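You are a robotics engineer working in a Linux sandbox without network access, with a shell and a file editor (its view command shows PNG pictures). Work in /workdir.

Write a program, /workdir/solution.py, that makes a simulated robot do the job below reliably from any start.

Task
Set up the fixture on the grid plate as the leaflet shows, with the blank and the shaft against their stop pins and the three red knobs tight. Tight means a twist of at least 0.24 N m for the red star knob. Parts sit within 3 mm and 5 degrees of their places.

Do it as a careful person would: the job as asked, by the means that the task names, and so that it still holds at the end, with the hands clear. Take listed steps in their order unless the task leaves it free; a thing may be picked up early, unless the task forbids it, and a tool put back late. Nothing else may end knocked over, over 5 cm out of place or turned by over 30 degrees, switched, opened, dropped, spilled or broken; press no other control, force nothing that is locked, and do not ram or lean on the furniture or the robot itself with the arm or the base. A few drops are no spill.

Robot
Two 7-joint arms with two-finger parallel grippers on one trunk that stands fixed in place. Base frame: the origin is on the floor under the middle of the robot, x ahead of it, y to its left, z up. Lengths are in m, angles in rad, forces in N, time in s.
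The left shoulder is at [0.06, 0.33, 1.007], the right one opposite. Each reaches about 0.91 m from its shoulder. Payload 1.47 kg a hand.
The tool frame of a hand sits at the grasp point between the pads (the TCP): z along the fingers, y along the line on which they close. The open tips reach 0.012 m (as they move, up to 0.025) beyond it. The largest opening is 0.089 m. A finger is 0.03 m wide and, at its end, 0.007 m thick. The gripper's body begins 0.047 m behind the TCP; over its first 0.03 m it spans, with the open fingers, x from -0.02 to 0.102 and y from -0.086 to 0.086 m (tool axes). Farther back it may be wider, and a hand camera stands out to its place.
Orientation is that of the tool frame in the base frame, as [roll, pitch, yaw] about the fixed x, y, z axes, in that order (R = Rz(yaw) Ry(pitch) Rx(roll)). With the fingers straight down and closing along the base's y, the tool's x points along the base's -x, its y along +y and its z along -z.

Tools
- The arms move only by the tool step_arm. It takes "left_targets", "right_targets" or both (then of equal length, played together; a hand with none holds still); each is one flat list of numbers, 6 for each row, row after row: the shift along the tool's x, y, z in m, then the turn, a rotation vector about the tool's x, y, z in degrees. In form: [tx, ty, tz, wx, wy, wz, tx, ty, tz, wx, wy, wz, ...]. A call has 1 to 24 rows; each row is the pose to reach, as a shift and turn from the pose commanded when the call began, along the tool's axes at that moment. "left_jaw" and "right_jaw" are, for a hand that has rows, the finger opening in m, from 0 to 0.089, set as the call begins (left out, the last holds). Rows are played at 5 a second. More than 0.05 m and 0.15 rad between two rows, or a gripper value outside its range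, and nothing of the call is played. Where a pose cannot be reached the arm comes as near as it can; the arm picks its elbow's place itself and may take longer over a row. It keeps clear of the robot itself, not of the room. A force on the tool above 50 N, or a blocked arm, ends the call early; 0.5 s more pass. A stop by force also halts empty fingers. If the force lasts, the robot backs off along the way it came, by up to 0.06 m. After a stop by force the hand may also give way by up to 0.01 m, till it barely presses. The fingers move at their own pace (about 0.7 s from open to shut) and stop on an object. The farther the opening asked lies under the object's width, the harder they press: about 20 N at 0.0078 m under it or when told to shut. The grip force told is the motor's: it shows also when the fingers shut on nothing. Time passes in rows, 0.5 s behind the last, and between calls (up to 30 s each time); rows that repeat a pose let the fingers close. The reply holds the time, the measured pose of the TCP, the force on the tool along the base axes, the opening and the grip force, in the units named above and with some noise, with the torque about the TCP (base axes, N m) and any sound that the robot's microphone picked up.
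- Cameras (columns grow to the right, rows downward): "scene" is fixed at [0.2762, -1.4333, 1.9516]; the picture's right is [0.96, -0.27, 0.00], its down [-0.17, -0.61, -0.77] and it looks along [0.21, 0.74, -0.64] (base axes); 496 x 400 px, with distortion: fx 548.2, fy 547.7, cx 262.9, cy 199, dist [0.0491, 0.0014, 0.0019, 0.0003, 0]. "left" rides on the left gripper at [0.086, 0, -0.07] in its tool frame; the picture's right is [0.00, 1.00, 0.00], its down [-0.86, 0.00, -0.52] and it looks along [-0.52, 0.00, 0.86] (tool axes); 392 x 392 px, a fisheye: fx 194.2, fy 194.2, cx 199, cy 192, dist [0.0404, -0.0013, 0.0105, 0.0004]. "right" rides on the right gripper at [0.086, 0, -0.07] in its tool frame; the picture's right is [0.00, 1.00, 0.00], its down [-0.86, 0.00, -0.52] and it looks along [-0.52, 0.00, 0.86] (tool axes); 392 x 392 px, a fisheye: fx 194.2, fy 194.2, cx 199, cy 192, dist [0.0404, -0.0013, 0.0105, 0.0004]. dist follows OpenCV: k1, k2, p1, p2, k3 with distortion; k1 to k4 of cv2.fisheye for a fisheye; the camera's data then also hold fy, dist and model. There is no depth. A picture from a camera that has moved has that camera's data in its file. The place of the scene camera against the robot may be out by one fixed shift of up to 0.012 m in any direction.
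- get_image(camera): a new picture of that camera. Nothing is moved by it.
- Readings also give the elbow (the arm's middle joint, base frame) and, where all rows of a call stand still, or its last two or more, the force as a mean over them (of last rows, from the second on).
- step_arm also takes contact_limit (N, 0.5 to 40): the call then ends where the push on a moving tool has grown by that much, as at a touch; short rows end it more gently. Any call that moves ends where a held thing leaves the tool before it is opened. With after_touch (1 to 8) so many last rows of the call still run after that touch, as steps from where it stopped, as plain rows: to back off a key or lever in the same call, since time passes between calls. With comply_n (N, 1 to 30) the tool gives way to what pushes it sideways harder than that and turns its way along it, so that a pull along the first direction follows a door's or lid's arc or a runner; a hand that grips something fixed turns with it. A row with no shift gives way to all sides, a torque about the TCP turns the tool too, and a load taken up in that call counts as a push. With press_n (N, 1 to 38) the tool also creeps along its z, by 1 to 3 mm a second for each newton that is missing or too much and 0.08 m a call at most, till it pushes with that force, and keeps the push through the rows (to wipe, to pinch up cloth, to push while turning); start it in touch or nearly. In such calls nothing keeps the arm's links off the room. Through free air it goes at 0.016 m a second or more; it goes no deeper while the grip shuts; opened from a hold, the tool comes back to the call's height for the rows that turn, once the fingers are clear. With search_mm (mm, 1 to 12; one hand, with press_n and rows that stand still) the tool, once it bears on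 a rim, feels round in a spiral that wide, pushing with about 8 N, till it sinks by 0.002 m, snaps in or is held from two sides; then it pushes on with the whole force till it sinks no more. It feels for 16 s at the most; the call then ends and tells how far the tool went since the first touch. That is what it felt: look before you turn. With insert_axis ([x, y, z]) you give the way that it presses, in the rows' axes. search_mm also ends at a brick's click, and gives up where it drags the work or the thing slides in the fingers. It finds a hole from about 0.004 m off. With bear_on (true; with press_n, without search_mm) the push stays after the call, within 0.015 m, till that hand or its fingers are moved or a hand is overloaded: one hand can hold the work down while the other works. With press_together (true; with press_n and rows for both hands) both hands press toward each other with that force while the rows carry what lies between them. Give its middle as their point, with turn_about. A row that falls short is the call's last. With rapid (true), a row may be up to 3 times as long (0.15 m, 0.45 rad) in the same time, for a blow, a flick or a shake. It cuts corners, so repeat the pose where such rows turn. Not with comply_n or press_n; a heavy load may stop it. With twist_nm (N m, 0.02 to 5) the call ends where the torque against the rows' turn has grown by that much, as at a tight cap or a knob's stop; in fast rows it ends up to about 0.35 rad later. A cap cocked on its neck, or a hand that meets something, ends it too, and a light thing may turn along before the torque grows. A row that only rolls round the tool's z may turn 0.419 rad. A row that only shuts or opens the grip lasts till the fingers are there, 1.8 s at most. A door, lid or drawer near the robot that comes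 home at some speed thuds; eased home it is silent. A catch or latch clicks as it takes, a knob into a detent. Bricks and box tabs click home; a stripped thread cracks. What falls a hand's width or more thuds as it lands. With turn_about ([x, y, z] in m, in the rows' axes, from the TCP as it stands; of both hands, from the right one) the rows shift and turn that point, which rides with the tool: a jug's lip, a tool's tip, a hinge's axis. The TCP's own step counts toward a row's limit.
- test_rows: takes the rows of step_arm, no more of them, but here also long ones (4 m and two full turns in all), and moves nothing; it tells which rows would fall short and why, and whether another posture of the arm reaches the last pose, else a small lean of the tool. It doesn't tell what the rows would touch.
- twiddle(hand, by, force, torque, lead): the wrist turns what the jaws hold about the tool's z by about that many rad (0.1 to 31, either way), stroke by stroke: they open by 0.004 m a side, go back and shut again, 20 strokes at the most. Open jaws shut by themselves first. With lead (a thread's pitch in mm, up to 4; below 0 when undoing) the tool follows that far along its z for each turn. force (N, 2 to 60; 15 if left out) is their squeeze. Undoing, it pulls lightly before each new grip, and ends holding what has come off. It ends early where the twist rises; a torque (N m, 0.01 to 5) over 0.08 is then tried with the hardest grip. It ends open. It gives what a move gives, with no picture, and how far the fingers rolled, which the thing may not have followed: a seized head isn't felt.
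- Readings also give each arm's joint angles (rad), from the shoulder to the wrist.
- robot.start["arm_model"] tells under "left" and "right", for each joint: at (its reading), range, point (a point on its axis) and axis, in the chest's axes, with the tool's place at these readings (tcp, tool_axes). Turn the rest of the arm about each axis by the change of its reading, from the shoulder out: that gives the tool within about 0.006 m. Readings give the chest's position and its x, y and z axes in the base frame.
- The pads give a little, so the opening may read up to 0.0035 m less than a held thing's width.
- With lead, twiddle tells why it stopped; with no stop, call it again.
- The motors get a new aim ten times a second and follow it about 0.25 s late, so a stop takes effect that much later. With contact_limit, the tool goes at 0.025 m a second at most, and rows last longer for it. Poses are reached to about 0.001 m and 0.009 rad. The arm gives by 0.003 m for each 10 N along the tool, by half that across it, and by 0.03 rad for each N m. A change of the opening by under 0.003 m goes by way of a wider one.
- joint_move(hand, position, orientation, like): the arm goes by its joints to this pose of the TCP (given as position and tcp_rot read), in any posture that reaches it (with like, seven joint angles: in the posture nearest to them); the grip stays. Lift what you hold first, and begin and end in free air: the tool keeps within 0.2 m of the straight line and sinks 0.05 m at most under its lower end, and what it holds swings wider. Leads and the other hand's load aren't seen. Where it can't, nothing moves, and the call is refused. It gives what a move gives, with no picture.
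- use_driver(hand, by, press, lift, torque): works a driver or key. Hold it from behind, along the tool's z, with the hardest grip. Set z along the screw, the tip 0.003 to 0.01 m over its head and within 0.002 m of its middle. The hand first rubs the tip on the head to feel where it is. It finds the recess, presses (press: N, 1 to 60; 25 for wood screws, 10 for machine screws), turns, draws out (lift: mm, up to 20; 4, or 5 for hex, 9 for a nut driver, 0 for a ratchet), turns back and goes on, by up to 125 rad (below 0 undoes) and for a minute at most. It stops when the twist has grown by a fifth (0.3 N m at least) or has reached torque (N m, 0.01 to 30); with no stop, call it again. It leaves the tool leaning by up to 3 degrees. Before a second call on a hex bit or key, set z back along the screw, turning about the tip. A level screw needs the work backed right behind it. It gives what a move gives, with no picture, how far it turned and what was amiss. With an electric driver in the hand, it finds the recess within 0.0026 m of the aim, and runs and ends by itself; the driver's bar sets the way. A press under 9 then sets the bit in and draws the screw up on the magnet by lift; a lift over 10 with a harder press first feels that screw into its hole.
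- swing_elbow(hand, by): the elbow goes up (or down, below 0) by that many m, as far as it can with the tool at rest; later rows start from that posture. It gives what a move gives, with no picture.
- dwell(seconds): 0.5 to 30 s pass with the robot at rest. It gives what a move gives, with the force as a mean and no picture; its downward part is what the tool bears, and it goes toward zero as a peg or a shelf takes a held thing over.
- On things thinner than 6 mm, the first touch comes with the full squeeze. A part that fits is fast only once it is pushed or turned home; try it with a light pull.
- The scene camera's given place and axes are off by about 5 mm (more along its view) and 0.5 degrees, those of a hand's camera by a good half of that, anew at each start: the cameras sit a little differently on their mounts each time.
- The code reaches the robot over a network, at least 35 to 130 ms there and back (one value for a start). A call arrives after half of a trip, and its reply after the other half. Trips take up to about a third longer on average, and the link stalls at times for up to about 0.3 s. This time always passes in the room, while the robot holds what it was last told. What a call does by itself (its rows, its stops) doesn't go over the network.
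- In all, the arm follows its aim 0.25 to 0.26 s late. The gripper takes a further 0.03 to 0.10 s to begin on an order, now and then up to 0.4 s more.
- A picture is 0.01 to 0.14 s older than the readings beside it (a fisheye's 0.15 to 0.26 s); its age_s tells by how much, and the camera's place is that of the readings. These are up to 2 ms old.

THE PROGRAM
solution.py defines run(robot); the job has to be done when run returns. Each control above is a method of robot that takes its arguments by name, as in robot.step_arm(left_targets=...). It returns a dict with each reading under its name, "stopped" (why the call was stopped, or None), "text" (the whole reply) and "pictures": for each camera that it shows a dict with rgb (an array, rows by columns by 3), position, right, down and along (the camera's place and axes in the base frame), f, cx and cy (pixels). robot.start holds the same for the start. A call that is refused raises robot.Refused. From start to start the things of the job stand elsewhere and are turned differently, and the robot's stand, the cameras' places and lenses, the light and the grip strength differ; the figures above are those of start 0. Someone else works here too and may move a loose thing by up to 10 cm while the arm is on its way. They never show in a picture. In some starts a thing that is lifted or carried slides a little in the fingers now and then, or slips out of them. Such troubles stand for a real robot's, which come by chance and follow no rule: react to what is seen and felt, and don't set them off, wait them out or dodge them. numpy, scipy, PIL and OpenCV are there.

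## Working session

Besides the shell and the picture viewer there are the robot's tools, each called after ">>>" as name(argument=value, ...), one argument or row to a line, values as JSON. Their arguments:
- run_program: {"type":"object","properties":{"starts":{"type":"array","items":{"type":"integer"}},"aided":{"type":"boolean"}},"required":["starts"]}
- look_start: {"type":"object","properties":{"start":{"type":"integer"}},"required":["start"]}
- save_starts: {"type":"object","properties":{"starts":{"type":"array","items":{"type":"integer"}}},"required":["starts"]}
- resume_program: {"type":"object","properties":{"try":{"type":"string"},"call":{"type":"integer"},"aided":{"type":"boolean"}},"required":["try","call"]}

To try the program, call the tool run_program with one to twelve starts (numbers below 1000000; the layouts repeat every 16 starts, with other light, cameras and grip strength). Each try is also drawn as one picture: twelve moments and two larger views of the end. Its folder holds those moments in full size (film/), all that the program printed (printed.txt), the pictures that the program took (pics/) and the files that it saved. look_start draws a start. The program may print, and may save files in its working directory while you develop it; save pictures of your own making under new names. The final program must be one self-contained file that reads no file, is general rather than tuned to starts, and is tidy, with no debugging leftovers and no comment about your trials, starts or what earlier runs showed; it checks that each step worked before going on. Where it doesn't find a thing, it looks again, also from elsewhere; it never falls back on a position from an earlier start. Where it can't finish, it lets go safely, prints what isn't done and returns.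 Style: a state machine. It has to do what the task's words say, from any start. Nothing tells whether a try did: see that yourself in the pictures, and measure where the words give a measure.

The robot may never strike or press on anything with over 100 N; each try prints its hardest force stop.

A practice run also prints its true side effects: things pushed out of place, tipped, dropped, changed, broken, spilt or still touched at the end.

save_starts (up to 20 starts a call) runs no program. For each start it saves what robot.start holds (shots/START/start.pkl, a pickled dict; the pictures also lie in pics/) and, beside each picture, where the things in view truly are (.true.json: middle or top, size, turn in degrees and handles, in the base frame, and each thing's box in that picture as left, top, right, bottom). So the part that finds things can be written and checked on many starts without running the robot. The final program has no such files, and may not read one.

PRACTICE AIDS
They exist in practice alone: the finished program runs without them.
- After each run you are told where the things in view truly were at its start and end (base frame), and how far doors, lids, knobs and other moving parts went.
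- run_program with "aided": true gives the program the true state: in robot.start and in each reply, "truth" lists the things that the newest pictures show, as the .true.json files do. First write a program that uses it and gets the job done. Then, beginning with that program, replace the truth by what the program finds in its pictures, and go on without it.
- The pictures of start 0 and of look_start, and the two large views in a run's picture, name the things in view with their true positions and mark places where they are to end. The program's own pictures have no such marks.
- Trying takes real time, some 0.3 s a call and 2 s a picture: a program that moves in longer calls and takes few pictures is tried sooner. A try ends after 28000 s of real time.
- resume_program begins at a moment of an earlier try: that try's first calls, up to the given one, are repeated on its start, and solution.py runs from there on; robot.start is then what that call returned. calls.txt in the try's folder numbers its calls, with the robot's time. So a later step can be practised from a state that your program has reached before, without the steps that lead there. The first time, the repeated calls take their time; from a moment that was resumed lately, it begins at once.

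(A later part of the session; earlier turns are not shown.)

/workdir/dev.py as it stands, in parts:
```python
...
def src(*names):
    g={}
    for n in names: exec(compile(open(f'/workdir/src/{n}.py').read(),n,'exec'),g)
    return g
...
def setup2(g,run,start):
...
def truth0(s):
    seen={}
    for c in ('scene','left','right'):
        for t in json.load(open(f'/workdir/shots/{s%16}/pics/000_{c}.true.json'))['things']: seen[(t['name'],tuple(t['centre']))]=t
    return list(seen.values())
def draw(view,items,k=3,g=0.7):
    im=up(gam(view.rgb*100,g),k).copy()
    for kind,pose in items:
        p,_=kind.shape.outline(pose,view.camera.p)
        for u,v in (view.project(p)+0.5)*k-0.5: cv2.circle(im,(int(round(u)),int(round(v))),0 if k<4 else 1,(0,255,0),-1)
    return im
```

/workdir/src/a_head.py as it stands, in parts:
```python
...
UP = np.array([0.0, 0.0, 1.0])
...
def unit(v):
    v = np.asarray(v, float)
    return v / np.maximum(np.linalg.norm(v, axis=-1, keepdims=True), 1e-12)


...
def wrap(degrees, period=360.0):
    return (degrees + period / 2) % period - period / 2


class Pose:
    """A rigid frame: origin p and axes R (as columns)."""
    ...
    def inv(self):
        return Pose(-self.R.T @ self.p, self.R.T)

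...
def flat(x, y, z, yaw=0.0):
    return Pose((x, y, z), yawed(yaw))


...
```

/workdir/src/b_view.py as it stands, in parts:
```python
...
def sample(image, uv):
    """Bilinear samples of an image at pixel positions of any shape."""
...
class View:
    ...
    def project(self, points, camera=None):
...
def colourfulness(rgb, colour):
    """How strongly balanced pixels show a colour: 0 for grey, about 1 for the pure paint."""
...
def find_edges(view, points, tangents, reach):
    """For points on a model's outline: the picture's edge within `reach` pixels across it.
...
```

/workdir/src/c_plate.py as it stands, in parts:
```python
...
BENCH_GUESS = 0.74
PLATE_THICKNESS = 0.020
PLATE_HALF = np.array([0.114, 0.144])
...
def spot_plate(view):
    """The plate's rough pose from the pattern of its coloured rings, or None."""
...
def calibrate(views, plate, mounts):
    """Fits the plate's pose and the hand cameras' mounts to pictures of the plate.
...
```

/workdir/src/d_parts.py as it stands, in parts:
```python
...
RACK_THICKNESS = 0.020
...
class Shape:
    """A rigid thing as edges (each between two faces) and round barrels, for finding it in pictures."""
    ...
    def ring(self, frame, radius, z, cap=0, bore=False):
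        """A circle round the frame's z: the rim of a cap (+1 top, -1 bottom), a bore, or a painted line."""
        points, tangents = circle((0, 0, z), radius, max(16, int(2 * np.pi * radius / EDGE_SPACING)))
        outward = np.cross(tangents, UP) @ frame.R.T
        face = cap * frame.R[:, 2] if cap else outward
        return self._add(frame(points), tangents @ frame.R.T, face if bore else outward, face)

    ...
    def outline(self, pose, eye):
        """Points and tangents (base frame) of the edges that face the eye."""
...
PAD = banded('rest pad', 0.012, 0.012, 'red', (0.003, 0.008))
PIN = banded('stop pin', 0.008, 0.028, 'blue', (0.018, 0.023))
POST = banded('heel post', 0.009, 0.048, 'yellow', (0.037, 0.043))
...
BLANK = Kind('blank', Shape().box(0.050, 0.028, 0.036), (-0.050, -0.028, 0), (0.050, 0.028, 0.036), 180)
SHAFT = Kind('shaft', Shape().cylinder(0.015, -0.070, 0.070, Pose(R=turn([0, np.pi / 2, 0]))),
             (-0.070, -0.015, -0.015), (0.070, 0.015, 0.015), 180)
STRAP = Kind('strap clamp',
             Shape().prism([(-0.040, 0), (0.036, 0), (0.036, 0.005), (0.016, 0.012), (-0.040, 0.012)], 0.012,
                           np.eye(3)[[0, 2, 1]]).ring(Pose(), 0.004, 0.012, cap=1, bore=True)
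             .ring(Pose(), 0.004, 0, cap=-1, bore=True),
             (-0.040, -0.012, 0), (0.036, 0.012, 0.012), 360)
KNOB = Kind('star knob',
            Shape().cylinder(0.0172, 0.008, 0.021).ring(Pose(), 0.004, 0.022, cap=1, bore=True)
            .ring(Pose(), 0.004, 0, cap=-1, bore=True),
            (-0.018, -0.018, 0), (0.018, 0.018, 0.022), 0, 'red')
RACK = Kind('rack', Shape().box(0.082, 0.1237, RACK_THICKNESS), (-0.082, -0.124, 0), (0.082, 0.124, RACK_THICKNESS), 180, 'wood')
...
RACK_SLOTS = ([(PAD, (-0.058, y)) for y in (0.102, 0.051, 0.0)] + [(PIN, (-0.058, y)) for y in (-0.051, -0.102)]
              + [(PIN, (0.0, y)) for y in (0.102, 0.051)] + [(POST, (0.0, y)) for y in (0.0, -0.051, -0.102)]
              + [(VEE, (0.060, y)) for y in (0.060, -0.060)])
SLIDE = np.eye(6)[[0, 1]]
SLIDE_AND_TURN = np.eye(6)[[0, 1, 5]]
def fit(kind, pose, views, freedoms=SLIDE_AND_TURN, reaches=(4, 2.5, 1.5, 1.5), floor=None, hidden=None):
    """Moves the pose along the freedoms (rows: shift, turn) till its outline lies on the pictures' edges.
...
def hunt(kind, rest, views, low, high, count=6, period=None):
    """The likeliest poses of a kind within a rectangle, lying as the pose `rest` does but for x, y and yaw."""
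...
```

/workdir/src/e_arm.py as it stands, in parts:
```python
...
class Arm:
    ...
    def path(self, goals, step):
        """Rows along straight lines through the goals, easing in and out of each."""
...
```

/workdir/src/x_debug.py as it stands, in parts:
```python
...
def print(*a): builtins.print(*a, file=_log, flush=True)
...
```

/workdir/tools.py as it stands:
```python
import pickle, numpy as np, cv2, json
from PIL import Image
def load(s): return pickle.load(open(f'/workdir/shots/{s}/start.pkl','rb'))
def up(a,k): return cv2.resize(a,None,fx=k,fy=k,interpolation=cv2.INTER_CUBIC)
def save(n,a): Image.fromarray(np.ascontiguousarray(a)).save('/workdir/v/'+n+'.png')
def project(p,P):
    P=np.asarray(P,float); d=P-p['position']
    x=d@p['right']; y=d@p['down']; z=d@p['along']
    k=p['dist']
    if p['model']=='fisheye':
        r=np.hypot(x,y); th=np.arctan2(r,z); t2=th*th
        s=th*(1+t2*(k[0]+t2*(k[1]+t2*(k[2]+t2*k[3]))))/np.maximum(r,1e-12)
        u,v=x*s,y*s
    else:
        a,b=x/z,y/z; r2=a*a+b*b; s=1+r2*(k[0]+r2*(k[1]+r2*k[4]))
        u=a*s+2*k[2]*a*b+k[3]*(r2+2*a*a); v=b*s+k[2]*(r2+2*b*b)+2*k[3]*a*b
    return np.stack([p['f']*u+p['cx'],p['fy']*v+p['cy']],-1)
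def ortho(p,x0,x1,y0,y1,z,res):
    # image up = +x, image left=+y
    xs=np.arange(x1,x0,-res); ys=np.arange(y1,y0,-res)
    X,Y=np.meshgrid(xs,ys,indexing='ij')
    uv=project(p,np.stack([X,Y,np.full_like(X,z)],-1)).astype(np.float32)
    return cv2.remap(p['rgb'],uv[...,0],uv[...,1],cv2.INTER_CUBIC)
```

View /workdir/v/a.png

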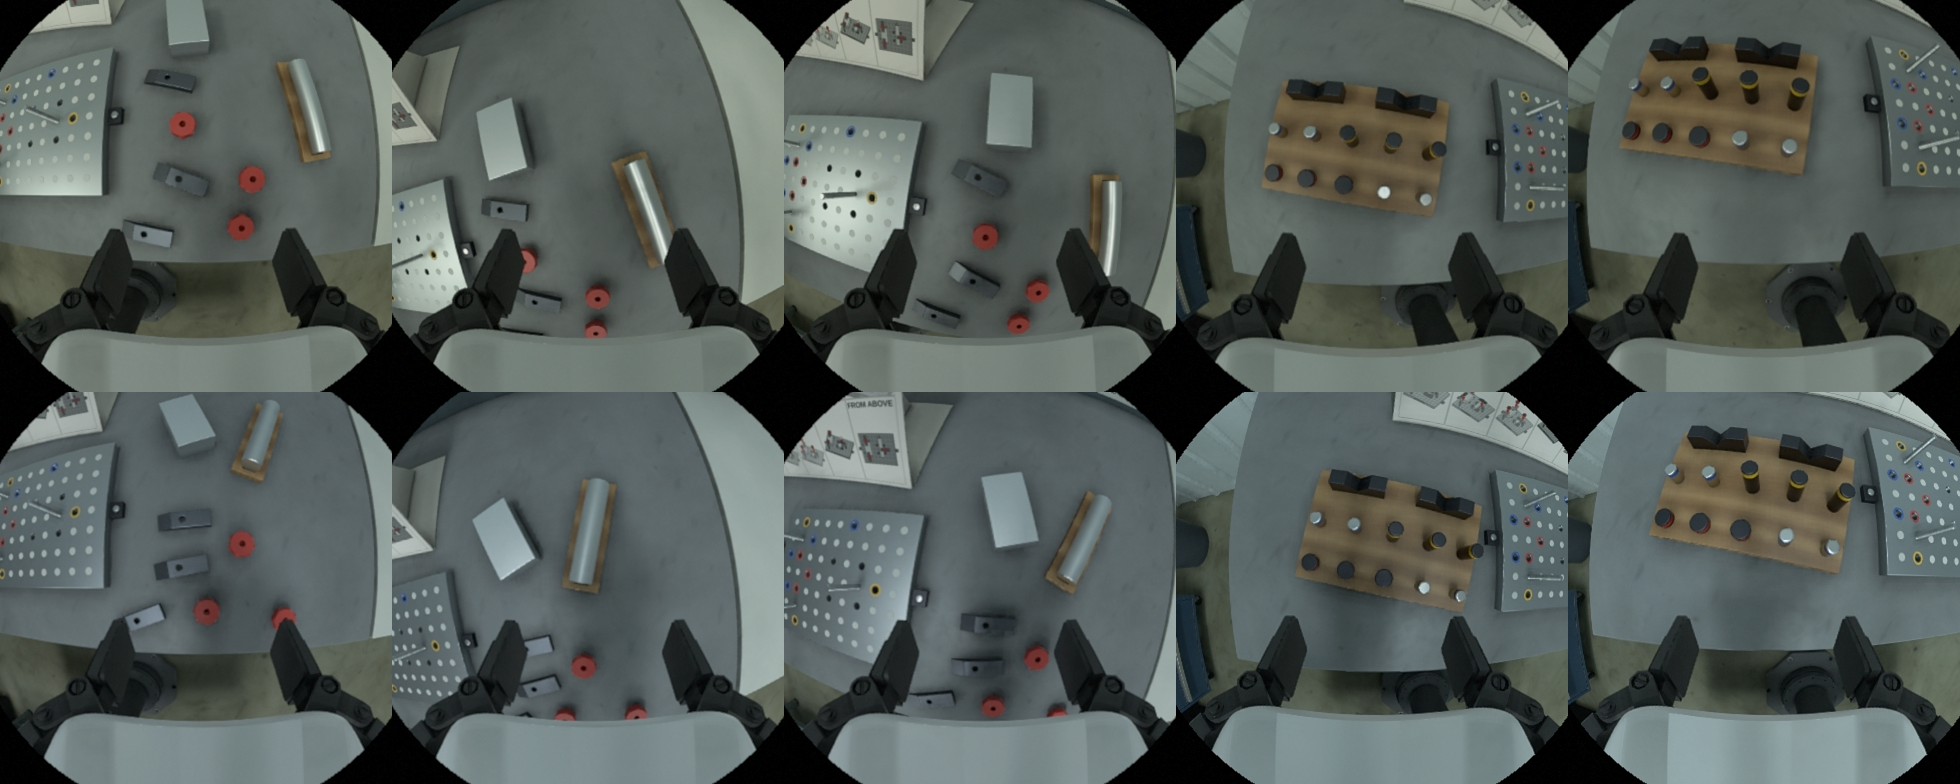

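```bash
cd /workdir && sed -i 's/^PLATE_THICKNESS = 0.020/PLATE_THICKNESS = 0.022/' src/c_plate.py && cat > t5.py <<'E'
from dev import *
import time
g=src('a_head','b_view','c_plate','d_parts','e_arm'); globals().update(g)
np.set_printoptions(precision=4,suppress=True)
import os
def cal(s):
    P,nom,view=setup2(g,f'007_start{s}',s)
    f=f'/tmp/cal{s}.pkl'
    if not os.path.exists(f):
        V={'right':[view(i) for i in range(4)],'left':[view(i) for i in range(4,8)]}
        plate,m,e=calibrate(V,spot_plate(V['right'][0]),nom)
        pickle.dump(((plate.p,plate.R),{h:(m[h].p,m[h].R) for h in m}),open(f,'wb'))
    a,b=pickle.load(open(f,'rb'))
    m={h:Pose(*b[h]) for h in b}
    return Pose(*a),m,lambda i:view(i,m)
if __name__=='__main__':
  ims=[]
  for s in (7,11,13,24,42,60):
    plate,m,view=cal(s); print('==',s,plate.p,plate.yaw)
    bench=plate.p[2]-0.022
    T=truth0(s)
    V=[view(i) for i in (8,9,10)]; items=[]
    for kind,z,n,name in ((STRAP,0,3,'strap'),(KNOB,0,3,'knob'),(BLANK,0,1,'blank'),(SHAFT,0.023,1,'shaft')):
        t=time.time()
        c=hunt(kind,flat(0,0,bench+z),V,(0.5,-0.65),(0.97,-0.15),count=n+3)
        t1=time.time()-t
        for p,sc in c:
            q,sup=fit(kind,p,V,SLIDE_AND_TURN if kind.period else SLIDE)
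            tt=[x for x in T if name in x['name']]
            near=min(tt,key=lambda x:np.linalg.norm(np.array(x['centre'])[:2]-q.p[:2])) if tt else None
            print(name,round(sc,2),round(sup,2),q.p,round(q.yaw,1),'|',(np.round((q.p[:2]-near['centre'][:2])*1000,1),near.get('turn')) if near and np.linalg.norm(np.array(near['centre'])[:2]-q.p[:2])<0.02 else '')
            if sup>0.5: items.append((kind,q))
        print('  t',round(t1,2),round(time.time()-t,2))
    ims.append(draw(V[0],items,2))
  save('a',np.vstack([np.hstack(ims[:3]),np.hstack(ims[3:])]))
E
python3 t5.py 2>&1 | head -150
```

```text
== 7 [ 0.7196 -0.08    0.7621] -0.06639396707687813
strap 0.7 0.88 [ 0.5509 -0.2801  0.7401] 79.4 | (array([-0.1,  2.9]), None)
strap 0.66 0.84 [ 0.6262 -0.3303  0.7401] 68.8 | (array([0.2, 1.7]), None)
strap 0.63 0.79 [ 0.7725 -0.3124  0.7401] 73.8 | 
strap 0.51 0.6 [ 0.5468 -0.3028  0.7401] -100.4 | 
strap 0.47 0.38 [ 0.7039 -0.5286  0.7401] -164.0 | 
strap 0.44 0.46 [ 0.6927 -0.2322  0.7401] -3.3 | 
  t 1.23 1.29
knob 0.89 0.84 [ 0.5624 -0.412   0.7401] 0.0 | 
knob 0.88 0.88 [ 0.6974 -0.3348  0.7401] 0.0 | 
knob 0.88 0.91 [ 0.6259 -0.4257  0.7401] 0.0 | 
knob 0.47 0.41 [ 0.5516 -0.2843  0.7401] 0.0 | 
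knob 0.4 0.35 [ 0.7213 -0.2383  0.7401] 0.0 | 
knob 0.39 0.22 [ 0.5757 -0.4105  0.7401] 0.0 | 
  t 0.09 0.15
blank 0.92 0.77 [ 0.8663 -0.3382  0.7401] 6.2 | (array([-0.7, -0.2]), None)
blank 0.56 0.42 [ 0.8427 -0.3407  0.7401] 6.1 | 
blank 0.55 0.64 [ 0.8737 -0.3374  0.7401] 6.1 | (array([6.7, 0.6]), None)
blank 0.51 0.37 [ 0.6344 -0.1826  0.7401] 90.1 | 
  t 1.25 1.31
shaft 0.81 0.89 [ 0.7349 -0.5175  0.7631] 11.4 | (array([-1.1, -0.5]), None)
shaft 0.69 0.56 [ 0.7304 -0.4951  0.7631] 10.7 | 
shaft 0.66 0.77 [ 0.7257 -0.5194  0.7631] 11.4 | (array([-10.3,  -2.4]), None)
shaft 0.65 0.26 [ 0.6777 -0.2425  0.7631] -0.1 | 
  t 1.16 1.21
== 11 [ 0.7194 -0.08    0.7618] -0.08246436154913846
strap 0.68 0.78 [ 0.6988 -0.3343  0.7398] 95.0 | 
strap 0.66 0.76 [ 0.6324 -0.3303  0.7398] 100.8 | (array([-0.6,  1.7]), None)
strap 0.57 0.86 [ 0.5578 -0.269   0.7398] 110.4 | (array([-1.2,  2. ]), None)
strap 0.45 0.5 [ 0.566  -0.2912  0.7398] -68.8 | 
strap 0.42 0.42 [ 0.7009 -0.3585  0.7398] -84.6 | 
strap 0.4 0.37 [ 0.8139 -0.4473  0.7398] 159.0 | 
  t 1.22 1.28
knob 0.87 0.93 [ 0.6629 -0.4137  0.7398] 0.0 | 
knob 0.86 0.89 [ 0.573  -0.3672  0.7398] 0.0 | 
knob 0.38 0.4 [ 0.571  -0.2912  0.7398] 0.0 | 
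knob 0.37 0.34 [ 0.7173 -0.241   0.7398] 0.0 | 
knob 0.35 0.4 [ 0.568  -0.4718  0.7398] 0.0 | 
knob 0.34 0.22 [ 0.5861 -0.3677  0.7398] 0.0 | 
  t 0.07 0.12
blank 0.95 0.68 [ 0.8575 -0.3375  0.7398] 20.3 | (array([-1.5, -0.5]), None)
blank 0.56 0.37 [ 0.8396 -0.3441  0.7398] 20.1 | 
blank 0.54 0.51 [ 0.8627 -0.3357  0.7398] 20.3 | (array([3.7, 1.3]), None)
blank 0.51 0.29 [ 0.6555 -0.205   0.7398] 0.0 | 
  t 1.12 1.18
shaft 0.78 0.88 [ 0.8441 -0.4547  0.7628] 159.7 | (array([-1.9,  0.3]), None)
shaft 0.7 0.74 [ 0.8368 -0.452   0.7628] 159.7 | (array([-9.2,  3. ]), None)
shaft 0.69 0.67 [ 0.8565 -0.4593  0.7628] 159.7 | (array([10.5, -4.3]), None)
shaft 0.59 0.62 [ 0.8679 -0.4635  0.7628] 159.7 | 
  t 1.1 1.16
== 13 [ 0.7194 -0.0799  0.7619] -0.0653428954554927
strap 0.73 0.74 [ 0.5832 -0.3242  0.7399] 59.0 | (array([0.2, 1.8]), None)
strap 0.6 0.71 [ 0.6421 -0.3391  0.7399] 88.6 | (array([-0.9,  1.9]), None)
strap 0.59 0.7 [ 0.7017 -0.3193  0.7399] 97.4 | 
strap 0.46 0.47 [ 0.5708 -0.3452  0.7399] -120.2 | 
strap 0.43 0.45 [ 0.7619 -0.527   0.7399] -145.6 | 
strap 0.42 0.43 [ 0.837  -0.4783  0.7399] 31.1 | 
  t 1.25 1.32
knob 0.88 0.86 [ 0.6965 -0.4074  0.7399] 0.0 | 
knob 0.86 0.91 [ 0.6241 -0.4229  0.7399] 0.0 | 
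knob 0.67 0.94 [ 0.5755 -0.5032  0.7399] 0.0 | 
knob 0.45 0.29 [ 0.7203 -0.2376  0.7399] 0.0 | 
knob 0.37 0.42 [ 0.5776 -0.3452  0.7399] 0.0 | 
knob 0.34 0.45 [ 0.5824 -0.5     0.7399] 0.0 | 
  t 0.08 0.14
blank 0.95 0.68 [ 0.7954 -0.3628  0.7399] 19.8 | (array([-0.6,  0.2]), None)
blank 0.53 0.43 [ 0.8102 -0.3575  0.7399] 19.8 | (array([14.2,  5.5]), None)
blank 0.52 0.39 [ 0.7788 -0.3688  0.7399] 19.7 | (array([-17.2,  -5.8]), None)
blank 0.49 0.29 [ 0.6559 -0.2045  0.7399] -0.0 | 
  t 1.13 1.18
shaft 0.7 0.69 [ 0.8063 -0.5141  0.7629] 32.8 | (array([-0.7, -0.1]), None)
shaft 0.65 0.5 [ 0.7936 -0.4938  0.7629] 32.0 | 
shaft 0.64 0.52 [ 0.7985 -0.5192  0.7629] 32.7 | (array([-8.5, -5.2]), None)
shaft 0.61 0.3 [ 0.7736 -0.2419  0.7629] 0.3 | 
  t 1.01 1.07
== 24 [ 0.72   -0.0795  0.7621] 0.033432350544888606
strap 0.74 0.77 [ 0.562  -0.2839  0.7401] 84.9 | (array([1. , 2.1]), None)
strap 0.63 0.74 [ 0.6665 -0.319   0.7401] 91.6 | 
strap 0.62 0.73 [ 0.6185 -0.3073  0.7401] 93.2 | (array([0.5, 2.7]), None)
strap 0.53 0.54 [ 0.5599 -0.3075  0.7401] -95.5 | 
strap 0.39 0.39 [ 0.6422 -0.307   0.7401] 92.3 | 
strap 0.39 0.47 [ 0.8984 -0.3637  0.7401] 30.2 | 
  t 1.33 1.4
knob 0.89 0.82 [ 0.7452 -0.3495  0.7401] 0.0 | 
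knob 0.88 0.9 [ 0.5983 -0.3911  0.7401] 0.0 | 
knob 0.86 0.9 [ 0.6976 -0.4744  0.7401] 0.0 | 
knob 0.46 0.42 [ 0.5634 -0.2868  0.7401] 0.0 | 
knob 0.44 0.37 [ 0.7188 -0.2407  0.7401] 0.0 | 
knob 0.38 0.42 [ 0.5603 -0.3063  0.7401] 0.0 | 
  t 0.09 0.15
blank 0.92 0.68 [ 0.8452 -0.2801  0.7401] -0.6 | (array([ 0.2, -0.1]), None)
blank 0.55 0.36 [ 0.8271 -0.2798  0.7401] -0.9 | (array([-17.9,   0.2]), None)
blank 0.54 0.6 [ 0.8458 -0.2801  0.7401] -0.7 | (array([ 0.8, -0.1]), None)
blank 0.51 0.36 [ 0.6342 -0.1828  0.7401] 90.4 | 
  t 1.21 1.27
shaft 0.77 0.78 [ 0.8638 -0.4001  0.7631] 31.0 | (array([-0.2, -0.1]), None)
shaft 0.69 0.69 [ 0.8551 -0.4054  0.7631] 31.0 | (array([-8.9, -5.4]), None)
shaft 0.64 0.65 [ 0.8748 -0.3935  0.7631] 31.0 | (array([10.8,  6.5]), None)
shaft 0.59 0.37 [ 0.6202 -0.1483  0.7631] 90.0 | 
  t 1.2 1.26
== 42 [ 0.7192 -0.0807  0.762 ] -0.16533843755853037
strap 0.75 0.72 [ 0.5833 -0.292   0.74  ] 87.4 | (array([-0.7,  1. ]), None)
strap 0.63 0.73 [ 0.7057 -0.3345  0.74  ] 86.5 | 
strap 0.63 0.76 [ 0.651  -0.3313  0.74  ] 92.1 | (array([-1. ,  1.7]), None)
strap 0.49 0.42 [ 0.5822 -0.3162  0.74  ] -91.2 | 
strap 0.41 0.62 [ 0.5832 -0.2981  0.74  ] -94.0 | (array([-0.8, -5.1]), None)
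strap 0.39 0.5 [ 0.7259 -0.4856  0.74  ] 153.9 | 
  t 1.25 1.32
knob 0.88 0.93 [ 0.5887 -0.4228  0.74  ] 0.0 | 
knob 0.87 0.84 [ 0.773  -0.3141  0.74  ] 0.0 | 
knob 0.72 0.84 [ 0.5803 -0.4842  0.74  ] 0.0 | 
knob 0.43 0.35 [ 0.7185 -0.2407  0.74  ] 0.0 | 
knob 0.4 0.39 [ 0.585  -0.2946  0.74  ] 0.0 | 
knob 0.34 0.25 [ 0.6026 -0.4202  0.74  ] 0.0 | 
  t 0.08 0.14
blank 0.94 0.76 [ 0.8748 -0.3177  0.74  ] 16.5 | (array([-1.2, -1.7]), None)
blank 0.56 0.43 [ 0.8546 -0.3237  0.74  ] 16.5 | 
blank 0.52 0.57 [ 0.8838 -0.3151  0.74  ] 16.4 | (array([7.8, 0.9]), None)
blank 0.51 0.37 [ 0.6343 -0.1838  0.74  ] 89.8 | 
  t 1.12 1.17
shaft 0.75 0.9 [ 0.756  -0.5149  0.763 ] 153.4 | (array([-2. , -0.9]), None)
shaft 0.71 0.76 [ 0.748  -0.5109  0.763 ] 153.4 | (array([-10. ,   3.1]), None)
shaft 0.65 0.4 [ 0.7633 -0.4982  0.763 ] 154.8 | (array([ 5.3, 15.8]), None)
shaft 0.64 0.67 [ 0.7678 -0.5208  0.763 ] 153.5 | (array([ 9.8, -6.8]), None)
  t 1.09 1.15
== 60 [ 0.7204 -0.0794  0.7619] 0.10818976173066673
strap 0.77 0.88 [ 0.5738 -0.2692  0.7399] 67.7 | (array([1.8, 0.8]), None)
strap 0.67 0.78 [ 0.6403 -0.2886  0.7399] 72.7 | (array([1.3, 1.4]), None)
strap 0.61 0.67 [ 0.7415 -0.3546  0.7399] 76.0 | 
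strap 0.48 0.64 [ 0.5647 -0.2912  0.7399] -113.1 | 
strap 0.43 0.43 [ 0.6335 -0.3105  0.7399] -107.4 | 
strap 0.39 0.56 [ 0.7424 -0.4634  0.7399] 178.7 | 
  t 1.23 1.3
knob 0.87 0.84 [ 0.5575 -0.3907  0.7399] 0.0 | 
knob 0.86 0.95 [ 0.62   -0.3794  0.7399] 0.0 | 
knob 0.5 0.91 [ 0.5588 -0.4556  0.7399] 0.0 | 
knob 0.4 0.34 [ 0.7191 -0.2407  0.7399] 0.0 | 
knob 0.39 0.34 [ 0.565  -0.2932  0.7399] 0.0 | 
knob 0.37 0.37 [ 0.6387 -0.2906  0.7399] 0.0 | 
  t 0.08 0.13
blank 0.93 0.71 [ 0.8529 -0.3293  0.7399] 176.0 | (array([-0.1,  0.7]), None)
blank 0.56 0.4 [ 0.8351 -0.328   0.7399] 176.0 | (array([-17.9,   2. ]), None)
blank 0.53 0.52 [ 0.8562 -0.3295  0.7399] 175.8 | (array([3.2, 0.5]), None)
blank 0.51 0.34 [ 0.6349 -0.1826  0.7399] 90.4 | 
  t 1.09 1.15
shaft 0.75 0.8 [ 0.783  -0.478   0.7629] -1.4 | (array([-0., -0.]), None)
shaft 0.67 0.67 [ 0.7734 -0.4778  0.7629] 178.6 | (array([-9.6,  0.2]), None)
shaft 0.63 0.36 [ 0.784  -0.4583  0.7629] 1.0 | (array([ 1. , 19.7]), None)
shaft 0.62 0.63 [ 0.7935 -0.4783  0.7629] 178.6 | (array([10.5, -0.3]), None)
  t 1.08 1.14
```

```bash
cd /workdir && cat > t6.py <<'E'
from t5 import *
ims=[]
for s in (7,11,13,24,42,60):
    plate,m,view=cal(s); print('==',s)
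    bench=plate.p[2]-0.022
    T=truth0(s)
    V=[view(i) for i in (11,12)]; items=[]
    c=hunt(RACK,flat(0,0,bench),V,(0.5,0.1),(0.85,0.45),count=3)
    for p,sc in c:
        q,sup=fit(RACK,p,V); print('rack',round(sc,2),round(sup,2),q.p,round(wrap(q.yaw,180),1))
    rack,sup=fit(RACK,c[0][0],V); rack=flat(*rack.p,wrap(rack.yaw,180)); items.append((RACK,rack))
    for kind,xy in RACK_SLOTS:
        p=rack*flat(*xy,RACK_THICKNESS)
        q,sup=fit(kind,p,V,SLIDE_AND_TURN if kind.period else SLIDE,floor=p.p[2],reaches=(3,2,1.5,1.5))
        near=min(T,key=lambda x:np.linalg.norm(np.array(x['centre'])[:2]-q.p[:2]))
        print(kind.name,round(sup,2),np.round((rack.inv()*q).p*1000,1)[:2],round((rack.inv()*q).yaw,1),np.round((q.p[:2]-near['centre'][:2])*1000,1))
        items.append((kind,q))
    if s in(7,13): ims.append(draw(V[1],items,6)[150:1300,200:1900])
save('a',np.vstack(ims))
E
python3 t6.py 2>&1 | head -150
```

```text
== 7
rack 0.66 0.65 [0.7191 0.2889 0.7401] -9.8
rack 0.46 0.37 [0.7316 0.2867 0.7401] -9.8
rack 0.45 0.47 [0.6879 0.2943 0.7401] -9.8
rest pad 0.82 [-58.4 100.9] -0.0 [-0.3 -1.7]
rest pad 0.86 [-58.3  50.1] -0.0 [-0.8 -0.8]
rest pad 0.92 [-58.2  -0.1] -0.0 [-0.3 -0.3]
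stop pin 0.6 [-58.1 -51.3] -0.0 [ 0.1 -0.8]
stop pin 0.54 [ -57.8 -103.3] -0.0 [-0.6 -2.1]
stop pin 0.78 [ -0.3 101.9] -0.0 [ 0.2 -0.7]
stop pin 0.75 [-0.2 51.1] -0.0 [-0.4 -0.7]
heel post 0.73 [-0.   0.3] -0.0 [0.1 0.2]
heel post 0.84 [  0.1 -50.9] -0.0 [ 0.5 -0.3]
heel post 0.81 [  -0.1 -102. ] -0.0 [-0.4 -0.6]
vee block 0.81 [59.3 60. ] -0.2 [-0.3 -0.1]
vee block 0.86 [ 59.3 -59.9] 0.0 [-0.7 -0.3]
== 11
rack 0.64 0.65 [0.7117 0.2364 0.7398] -12.3
rack 0.42 0.36 [0.7236 0.2338 0.7398] -12.4
rack 0.4 0.47 [0.6807 0.2432 0.7398] -12.3
rest pad 0.9 [-58.3 100.7] -0.0 [-0.8 -1.8]
rest pad 0.93 [-58.4  50.7] -0.0 [-0.5 -0.7]
rest pad 0.93 [-58.3  -0.1] -0.0 [-0.2 -0.3]
stop pin 0.55 [-57.5 -52.7] -0.0 [-0.6 -1.9]
stop pin 0.61 [ -57.8 -102.4] -0.0 [-0.6 -0.4]
stop pin 0.7 [ -0.1 101.9] -0.0 [-0.7 -0.1]
stop pin 0.66 [ 0.8 51.3] -0.0 [ 0.5 -0.6]
heel post 0.83 [-0.5 -0. ] -0.0 [-0.8 -0.6]
heel post 0.84 [  0.3 -51.1] -0.0 [ 0.1 -0.6]
heel post 0.77 [  -0.4 -101.5] -0.0 [-0.3  0.3]
vee block 0.87 [59.3 59.9] -0.2 [-0.5 -0.7]
vee block 0.87 [ 59.5 -59.8] 0.2 [-0.9  0.3]
== 13
rack 0.67 0.72 [0.6685 0.2672 0.7399] -3.6
rack 0.44 0.48 [0.6365 0.2692 0.7399] -3.7
rack 0.41 0.44 [0.668  0.2587 0.7399] -3.7
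rest pad 0.76 [-58.1 101. ] 0.0 [-0.  -1.3]
rest pad 0.8 [-58.   50.3] 0.0 [-0.2 -0.9]
rest pad 0.9 [-58.4  -0.2] 0.0 [-0.8 -0.4]
stop pin 0.56 [-59.3 -52.6] 0.0 [-2.  -1.5]
stop pin 0.57 [ -58.9 -104.4] 0.0 [-0.9 -2.3]
stop pin 0.66 [  0.3 102.8] 0.0 [0.3 0.7]
stop pin 0.72 [ 0.2 51.6] 0.0 [-0.1  0.6]
heel post 0.91 [-0.7 -0.4] 0.0 [-1.2 -0.2]
heel post 0.85 [ -0.5 -51.2] 0.0 [-0.2  0.1]
heel post 0.93 [  -0.3 -102.2] 0.0 [-0.3  0.1]
vee block 0.81 [59.5 59.7] -0.3 [-0.4 -0. ]
vee block 0.9 [ 59.5 -60.1] 0.1 [-0.9 -0.5]
== 24
rack 0.61 0.68 [0.6644 0.2874 0.7401] 25.2
rack 0.42 0.46 [0.6358 0.274  0.7401] 25.2
rack 0.41 0.31 [0.6752 0.2925 0.7401] 24.9
rest pad 0.74 [-58.  100.9] -0.0 [-0. -0.]
rest pad 0.77 [-58.   50.5] -0.0 [0.5 0.4]
rest pad 0.97 [-57.8  -0.1] -0.0 [0.2 0.7]
stop pin 0.73 [-56.7 -52. ] -0.0 [1.2 0.2]
stop pin 0.71 [ -57.7 -102.6] -0.0 [ 0.9 -0. ]
stop pin 0.62 [  0.3 102.3] -0.0 [0.1 1.2]
stop pin 0.6 [ 0.9 51.7] -0.0 [0.3 1.6]
heel post 0.93 [0.1 0.2] -0.0 [0.4 0.6]
heel post 0.87 [ -0.1 -51.1] -0.0 [0.1 0.1]
heel post 0.82 [  -0.3 -101.8] -0.0 [-0.5  0.2]
vee block 0.87 [59.7 60. ] -0.3 [-0.1  0.2]
vee block 0.9 [ 59.8 -60. ] 0.3 [0.1 0.6]
== 42
rack 0.64 0.74 [0.7039 0.2744 0.74  ] 15.9
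rack 0.42 0.45 [0.6732 0.2657 0.74  ] 15.8
rack 0.41 0.34 [0.7171 0.2781 0.74  ] 15.9
rest pad 0.82 [-58.2 101.2] 0.0 [ 0.2 -1.3]
rest pad 0.87 [-57.8  51.1] 0.0 [ 0.2 -0.3]
rest pad 0.93 [-58.1  -0.1] 0.0 [ 0.1 -0.7]
stop pin 0.58 [-58.3 -51.8] 0.0 [ 0.1 -1.4]
stop pin 0.64 [ -58.6 -102.5] 0.0 [-0.4 -1.3]
stop pin 0.67 [  0.5 102.3] 0.0 [ 0.3 -0.1]
stop pin 0.72 [ 0.2 51.3] 0.0 [ 0.  -0.2]
heel post 0.83 [-0.9 -0.3] 0.0 [-0.9 -1.1]
heel post 0.81 [ -0.2 -51.1] 0.0 [-0.3 -0.8]
heel post 0.83 [  -1.  -101.6] 0.0 [-1.2 -0.6]
vee block 0.86 [59.5 59.6] -0.2 [-0.2 -1. ]
vee block 0.87 [ 59.2 -60.1] 0.2 [-0.7 -1.2]
== 60
rack 0.63 0.61 [0.7159 0.2619 0.7399] -3.6
rack 0.43 0.28 [0.5956 0.3777 0.7399] 0.1
rack 0.41 0.41 [0.6854 0.2639 0.7399] -3.7
rest pad 0.85 [-58.1 101.2] -0.0 [ 0.4 -0.5]
rest pad 0.91 [-58.1  50.4] -0.0 [ 0.1 -0.1]
rest pad 0.88 [-58.6  -0.1] -0.0 [-0.6  0.5]
stop pin 0.61 [-58.2 -52. ] -0.0 [ 0.5 -0.3]
stop pin 0.5 [ -58.4 -102.6] -0.0 [0.1 0.2]
stop pin 0.61 [ -0.1 102. ] -0.0 [0.3 0.7]
stop pin 0.7 [ 0.3 51.4] -0.0 [0.4 1.2]
heel post 0.77 [-0.2  0.1] -0.0 [0.8 1. ]
heel post 0.79 [ -0. -51.] -0.0 [0.7 1.1]
heel post 0.7 [  -0.4 -102.3] -0.0 [-0.   0.9]
vee block 0.76 [59.4 59.8] -0.2 [0.  0.9]
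vee block 0.8 [ 59.3 -60. ] 0.0 [0.3 1.3]
```

View /workdir/v/a.png

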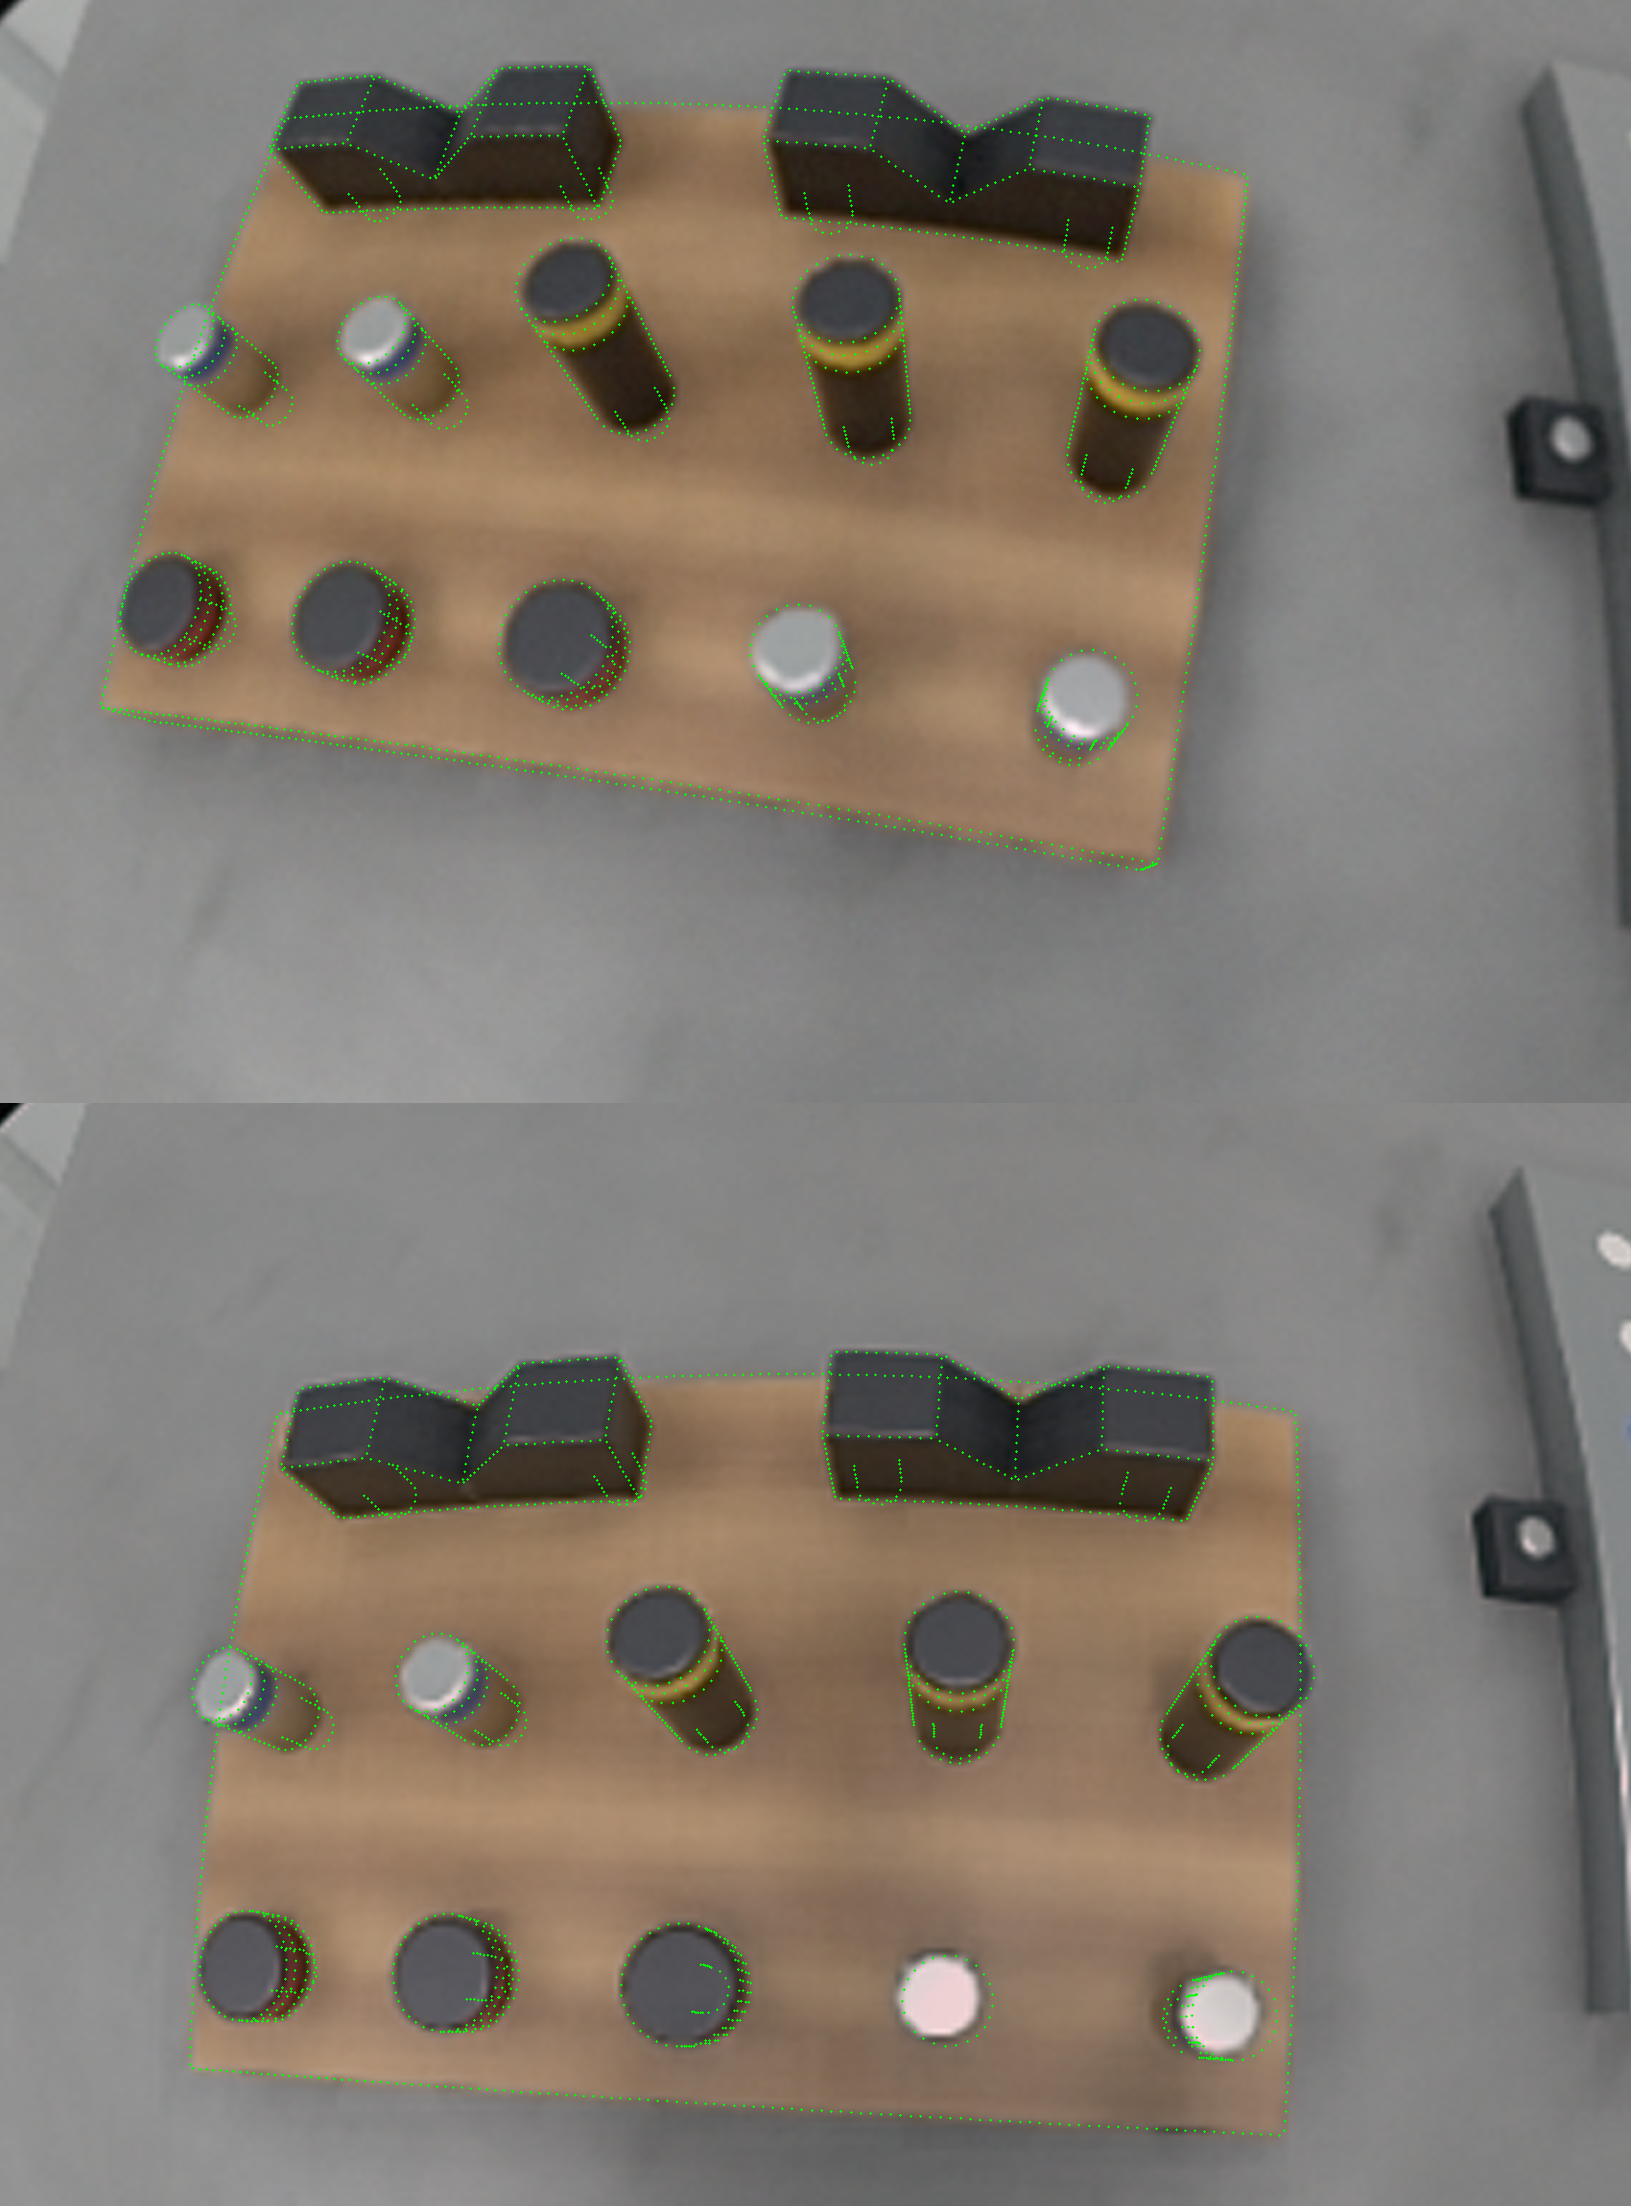

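```bash
cd /workdir && cat > t7.py <<'E'
from t5 import *
d=load(0); m=d['arm_model']['right']; print(np.round(m['range'],2).tolist())
# tune pin / pad model against rack slots
data=[]
for s in (7,11,13,24,42,60):
    plate,m,view=cal(s); bench=plate.p[2]-0.022
    V=[view(i) for i in (11,12)]
    c=hunt(RACK,flat(0,0,bench),V,(0.5,0.1),(0.85,0.45),count=1)
    rack,sup=fit(RACK,c[0][0],V); rack=flat(*rack.p,wrap(rack.yaw,180)); data.append((rack,V))
def ringscore(kind,r,z,cap):
    sh=Shape().ring(Pose(),r,z,cap=cap); tot=[]
    for rack,V in data:
        for k,xy in RACK_SLOTS:
            if k is not kind: continue
            p=rack*flat(*xy,RACK_THICKNESS)
            for v in V:
                pts,tan=sh.outline(p,v.camera.p)
                if not len(pts): continue
                f,a,w=find_edges(v,pts,tan,1.5); o=np.sum((f-v.project(pts))*a,1)
                tot.append(w*np.exp(-(o/0.5)**2))
    return np.concatenate(tot).mean()
for kind,rs,zs in ((PIN,np.arange(6,8.6,.5),np.arange(24,30.1,1)),(PAD,np.arange(10.5,12.6,.5),np.arange(9,14.1,1)),(POST,np.arange(8,9.6,.5),np.arange(45,50.1,1))):
    print(kind.name,zs)
    for r in rs: print(r,np.round([ringscore(kind,r/1000,z/1000,1) for z in zs],2))
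# band colours
for kind,col,r,H in ((PIN,'blue',8,30),(PAD,'red',12,14),(POST,'yellow',9,50)):
    out=[]
    for z in range(0,H):
        vals=[]
        for rack,V in data:
            for k,xy in RACK_SLOTS:
                if k is not kind: continue
                p=rack*flat(*xy,RACK_THICKNESS)
                for v in V:
                    e=v.camera.p-p.p; 
                    if np.hypot(*e[:2])/e[2]<0.45: continue
                    q=p.p+unit(e*[1,1,0])*r/1000+UP*z/1000
                    vals.append(colourfulness(sample(v.rgb,v.project(q[None])),col)[0])
        out.append(np.mean(vals))
    print(kind.name,dict(zip(range(H),np.round(out,2).tolist())))
E
python3 t7.py
```

```text
[[-3.05, 3.05], [-2.02, 2.06], [-3.05, 3.05], [-0.05, 3.16], [-3.05, 3.05], [-1.66, 3.11], [-3.05, 3.05]]
stop pin [24. 25. 26. 27. 28. 29. 30.]
6.0 [0.23 0.15 0.12 0.14 0.24 0.35 0.36]
6.5 [0.37 0.35 0.3  0.31 0.37 0.39 0.33]
7.0 [0.43 0.52 0.52 0.5  0.45 0.34 0.28]
7.5 [0.38 0.5  0.59 0.56 0.44 0.31 0.25]
8.0 [0.26 0.32 0.4  0.41 0.33 0.26 0.23]
8.5 [0.18 0.18 0.18 0.19 0.2  0.2  0.19]
rest pad [ 9. 10. 11. 12. 13. 14.]
10.5 [0.16 0.18 0.2  0.24 0.28 0.28]
11.0 [0.12 0.21 0.33 0.39 0.37 0.34]
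11.5 [0.26 0.4  0.53 0.54 0.47 0.4 ]
12.0 [0.52 0.6  0.58 0.52 0.45 0.39]
12.5 [0.55 0.48 0.37 0.32 0.3  0.28]
heel post [45. 46. 47. 48. 49. 50.]
8.0 [0.24 0.22 0.35 0.4  0.34 0.29]
8.5 [0.5  0.58 0.59 0.47 0.36 0.29]
9.0 [0.61 0.73 0.57 0.4  0.32 0.27]
9.5 [0.41 0.37 0.33 0.28 0.23 0.22]
stop pin {0: 0.0, 1: 0.0, 2: 0.0, 3: 0.0, 4: 0.0, 5: 0.0, 6: 0.0, 7: 0.0, 8: 0.0, 9: 0.0, 10: 0.0, 11: 0.0, 12: 0.0, 13: 0.0, 14: 0.0, 15: 0.0, 16: 0.0, 17: 0.0, 18: 0.0, 19: 0.009999999776482582, 20: 0.12999999523162842, 21: 0.4399999976158142, 22: 0.6600000262260437, 23: 0.699999988079071, 24: 0.6399999856948853, 25: 0.44999998807907104, 26: 0.25, 27: 0.05000000074505806, 28: 0.009999999776482582, 29: 0.0}
rest pad {0: 0.3700000047683716, 1: 0.46000000834465027, 2: 0.6299999952316284, 3: 0.8100000023841858, 4: 0.9100000262260437, 5: 0.9399999976158142, 6: 0.9800000190734863, 7: 0.9800000190734863, 8: 0.9900000095367432, 9: 0.9900000095367432, 10: 0.9800000190734863, 11: 0.9100000262260437, 12: 0.5899999737739563, 13: 0.33000001311302185}
heel post {0: 0.33000001311302185, 1: 0.3799999952316284, 2: 0.4399999976158142, 3: 0.47999998927116394, 4: 0.4699999988079071, 5: 0.4399999976158142, 6: 0.3799999952316284, 7: 0.3499999940395355, 8: 0.33000001311302185, 9: 0.3199999928474426, 10: 0.30000001192092896, 11: 0.28999999165534973, 12: 0.30000001192092896, 13: 0.3100000023841858, 14: 0.3100000023841858, 15: 0.3100000023841858, 16: 0.30000001192092896, 17: 0.30000001192092896, 18: 0.28999999165534973, 19: 0.28999999165534973, 20: 0.3100000023841858, 21: 0.3400000035762787, 22: 0.36000001430511475, 23: 0.3700000047683716, 24: 0.3799999952316284, 25: 0.38999998569488525, 26: 0.3799999952316284, 27: 0.36000001430511475, 28: 0.3499999940395355, 29: 0.3499999940395355, 30: 0.3499999940395355, 31: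 0.3499999940395355, 32: 0.3799999952316284, 33: 0.4399999976158142, 34: 0.5600000023841858, 35: 0.75, 36: 0.949999988079071, 37: 1.0, 38: 1.0, 39: 1.0, 40: 1.0, 41: 1.0, 42: 1.0, 43: 1.0, 44: 1.0, 45: 1.0, 46: 1.0, 47: 0.9900000095367432, 48: 0.6899999976158142, 49: 0.28999999165534973}
```

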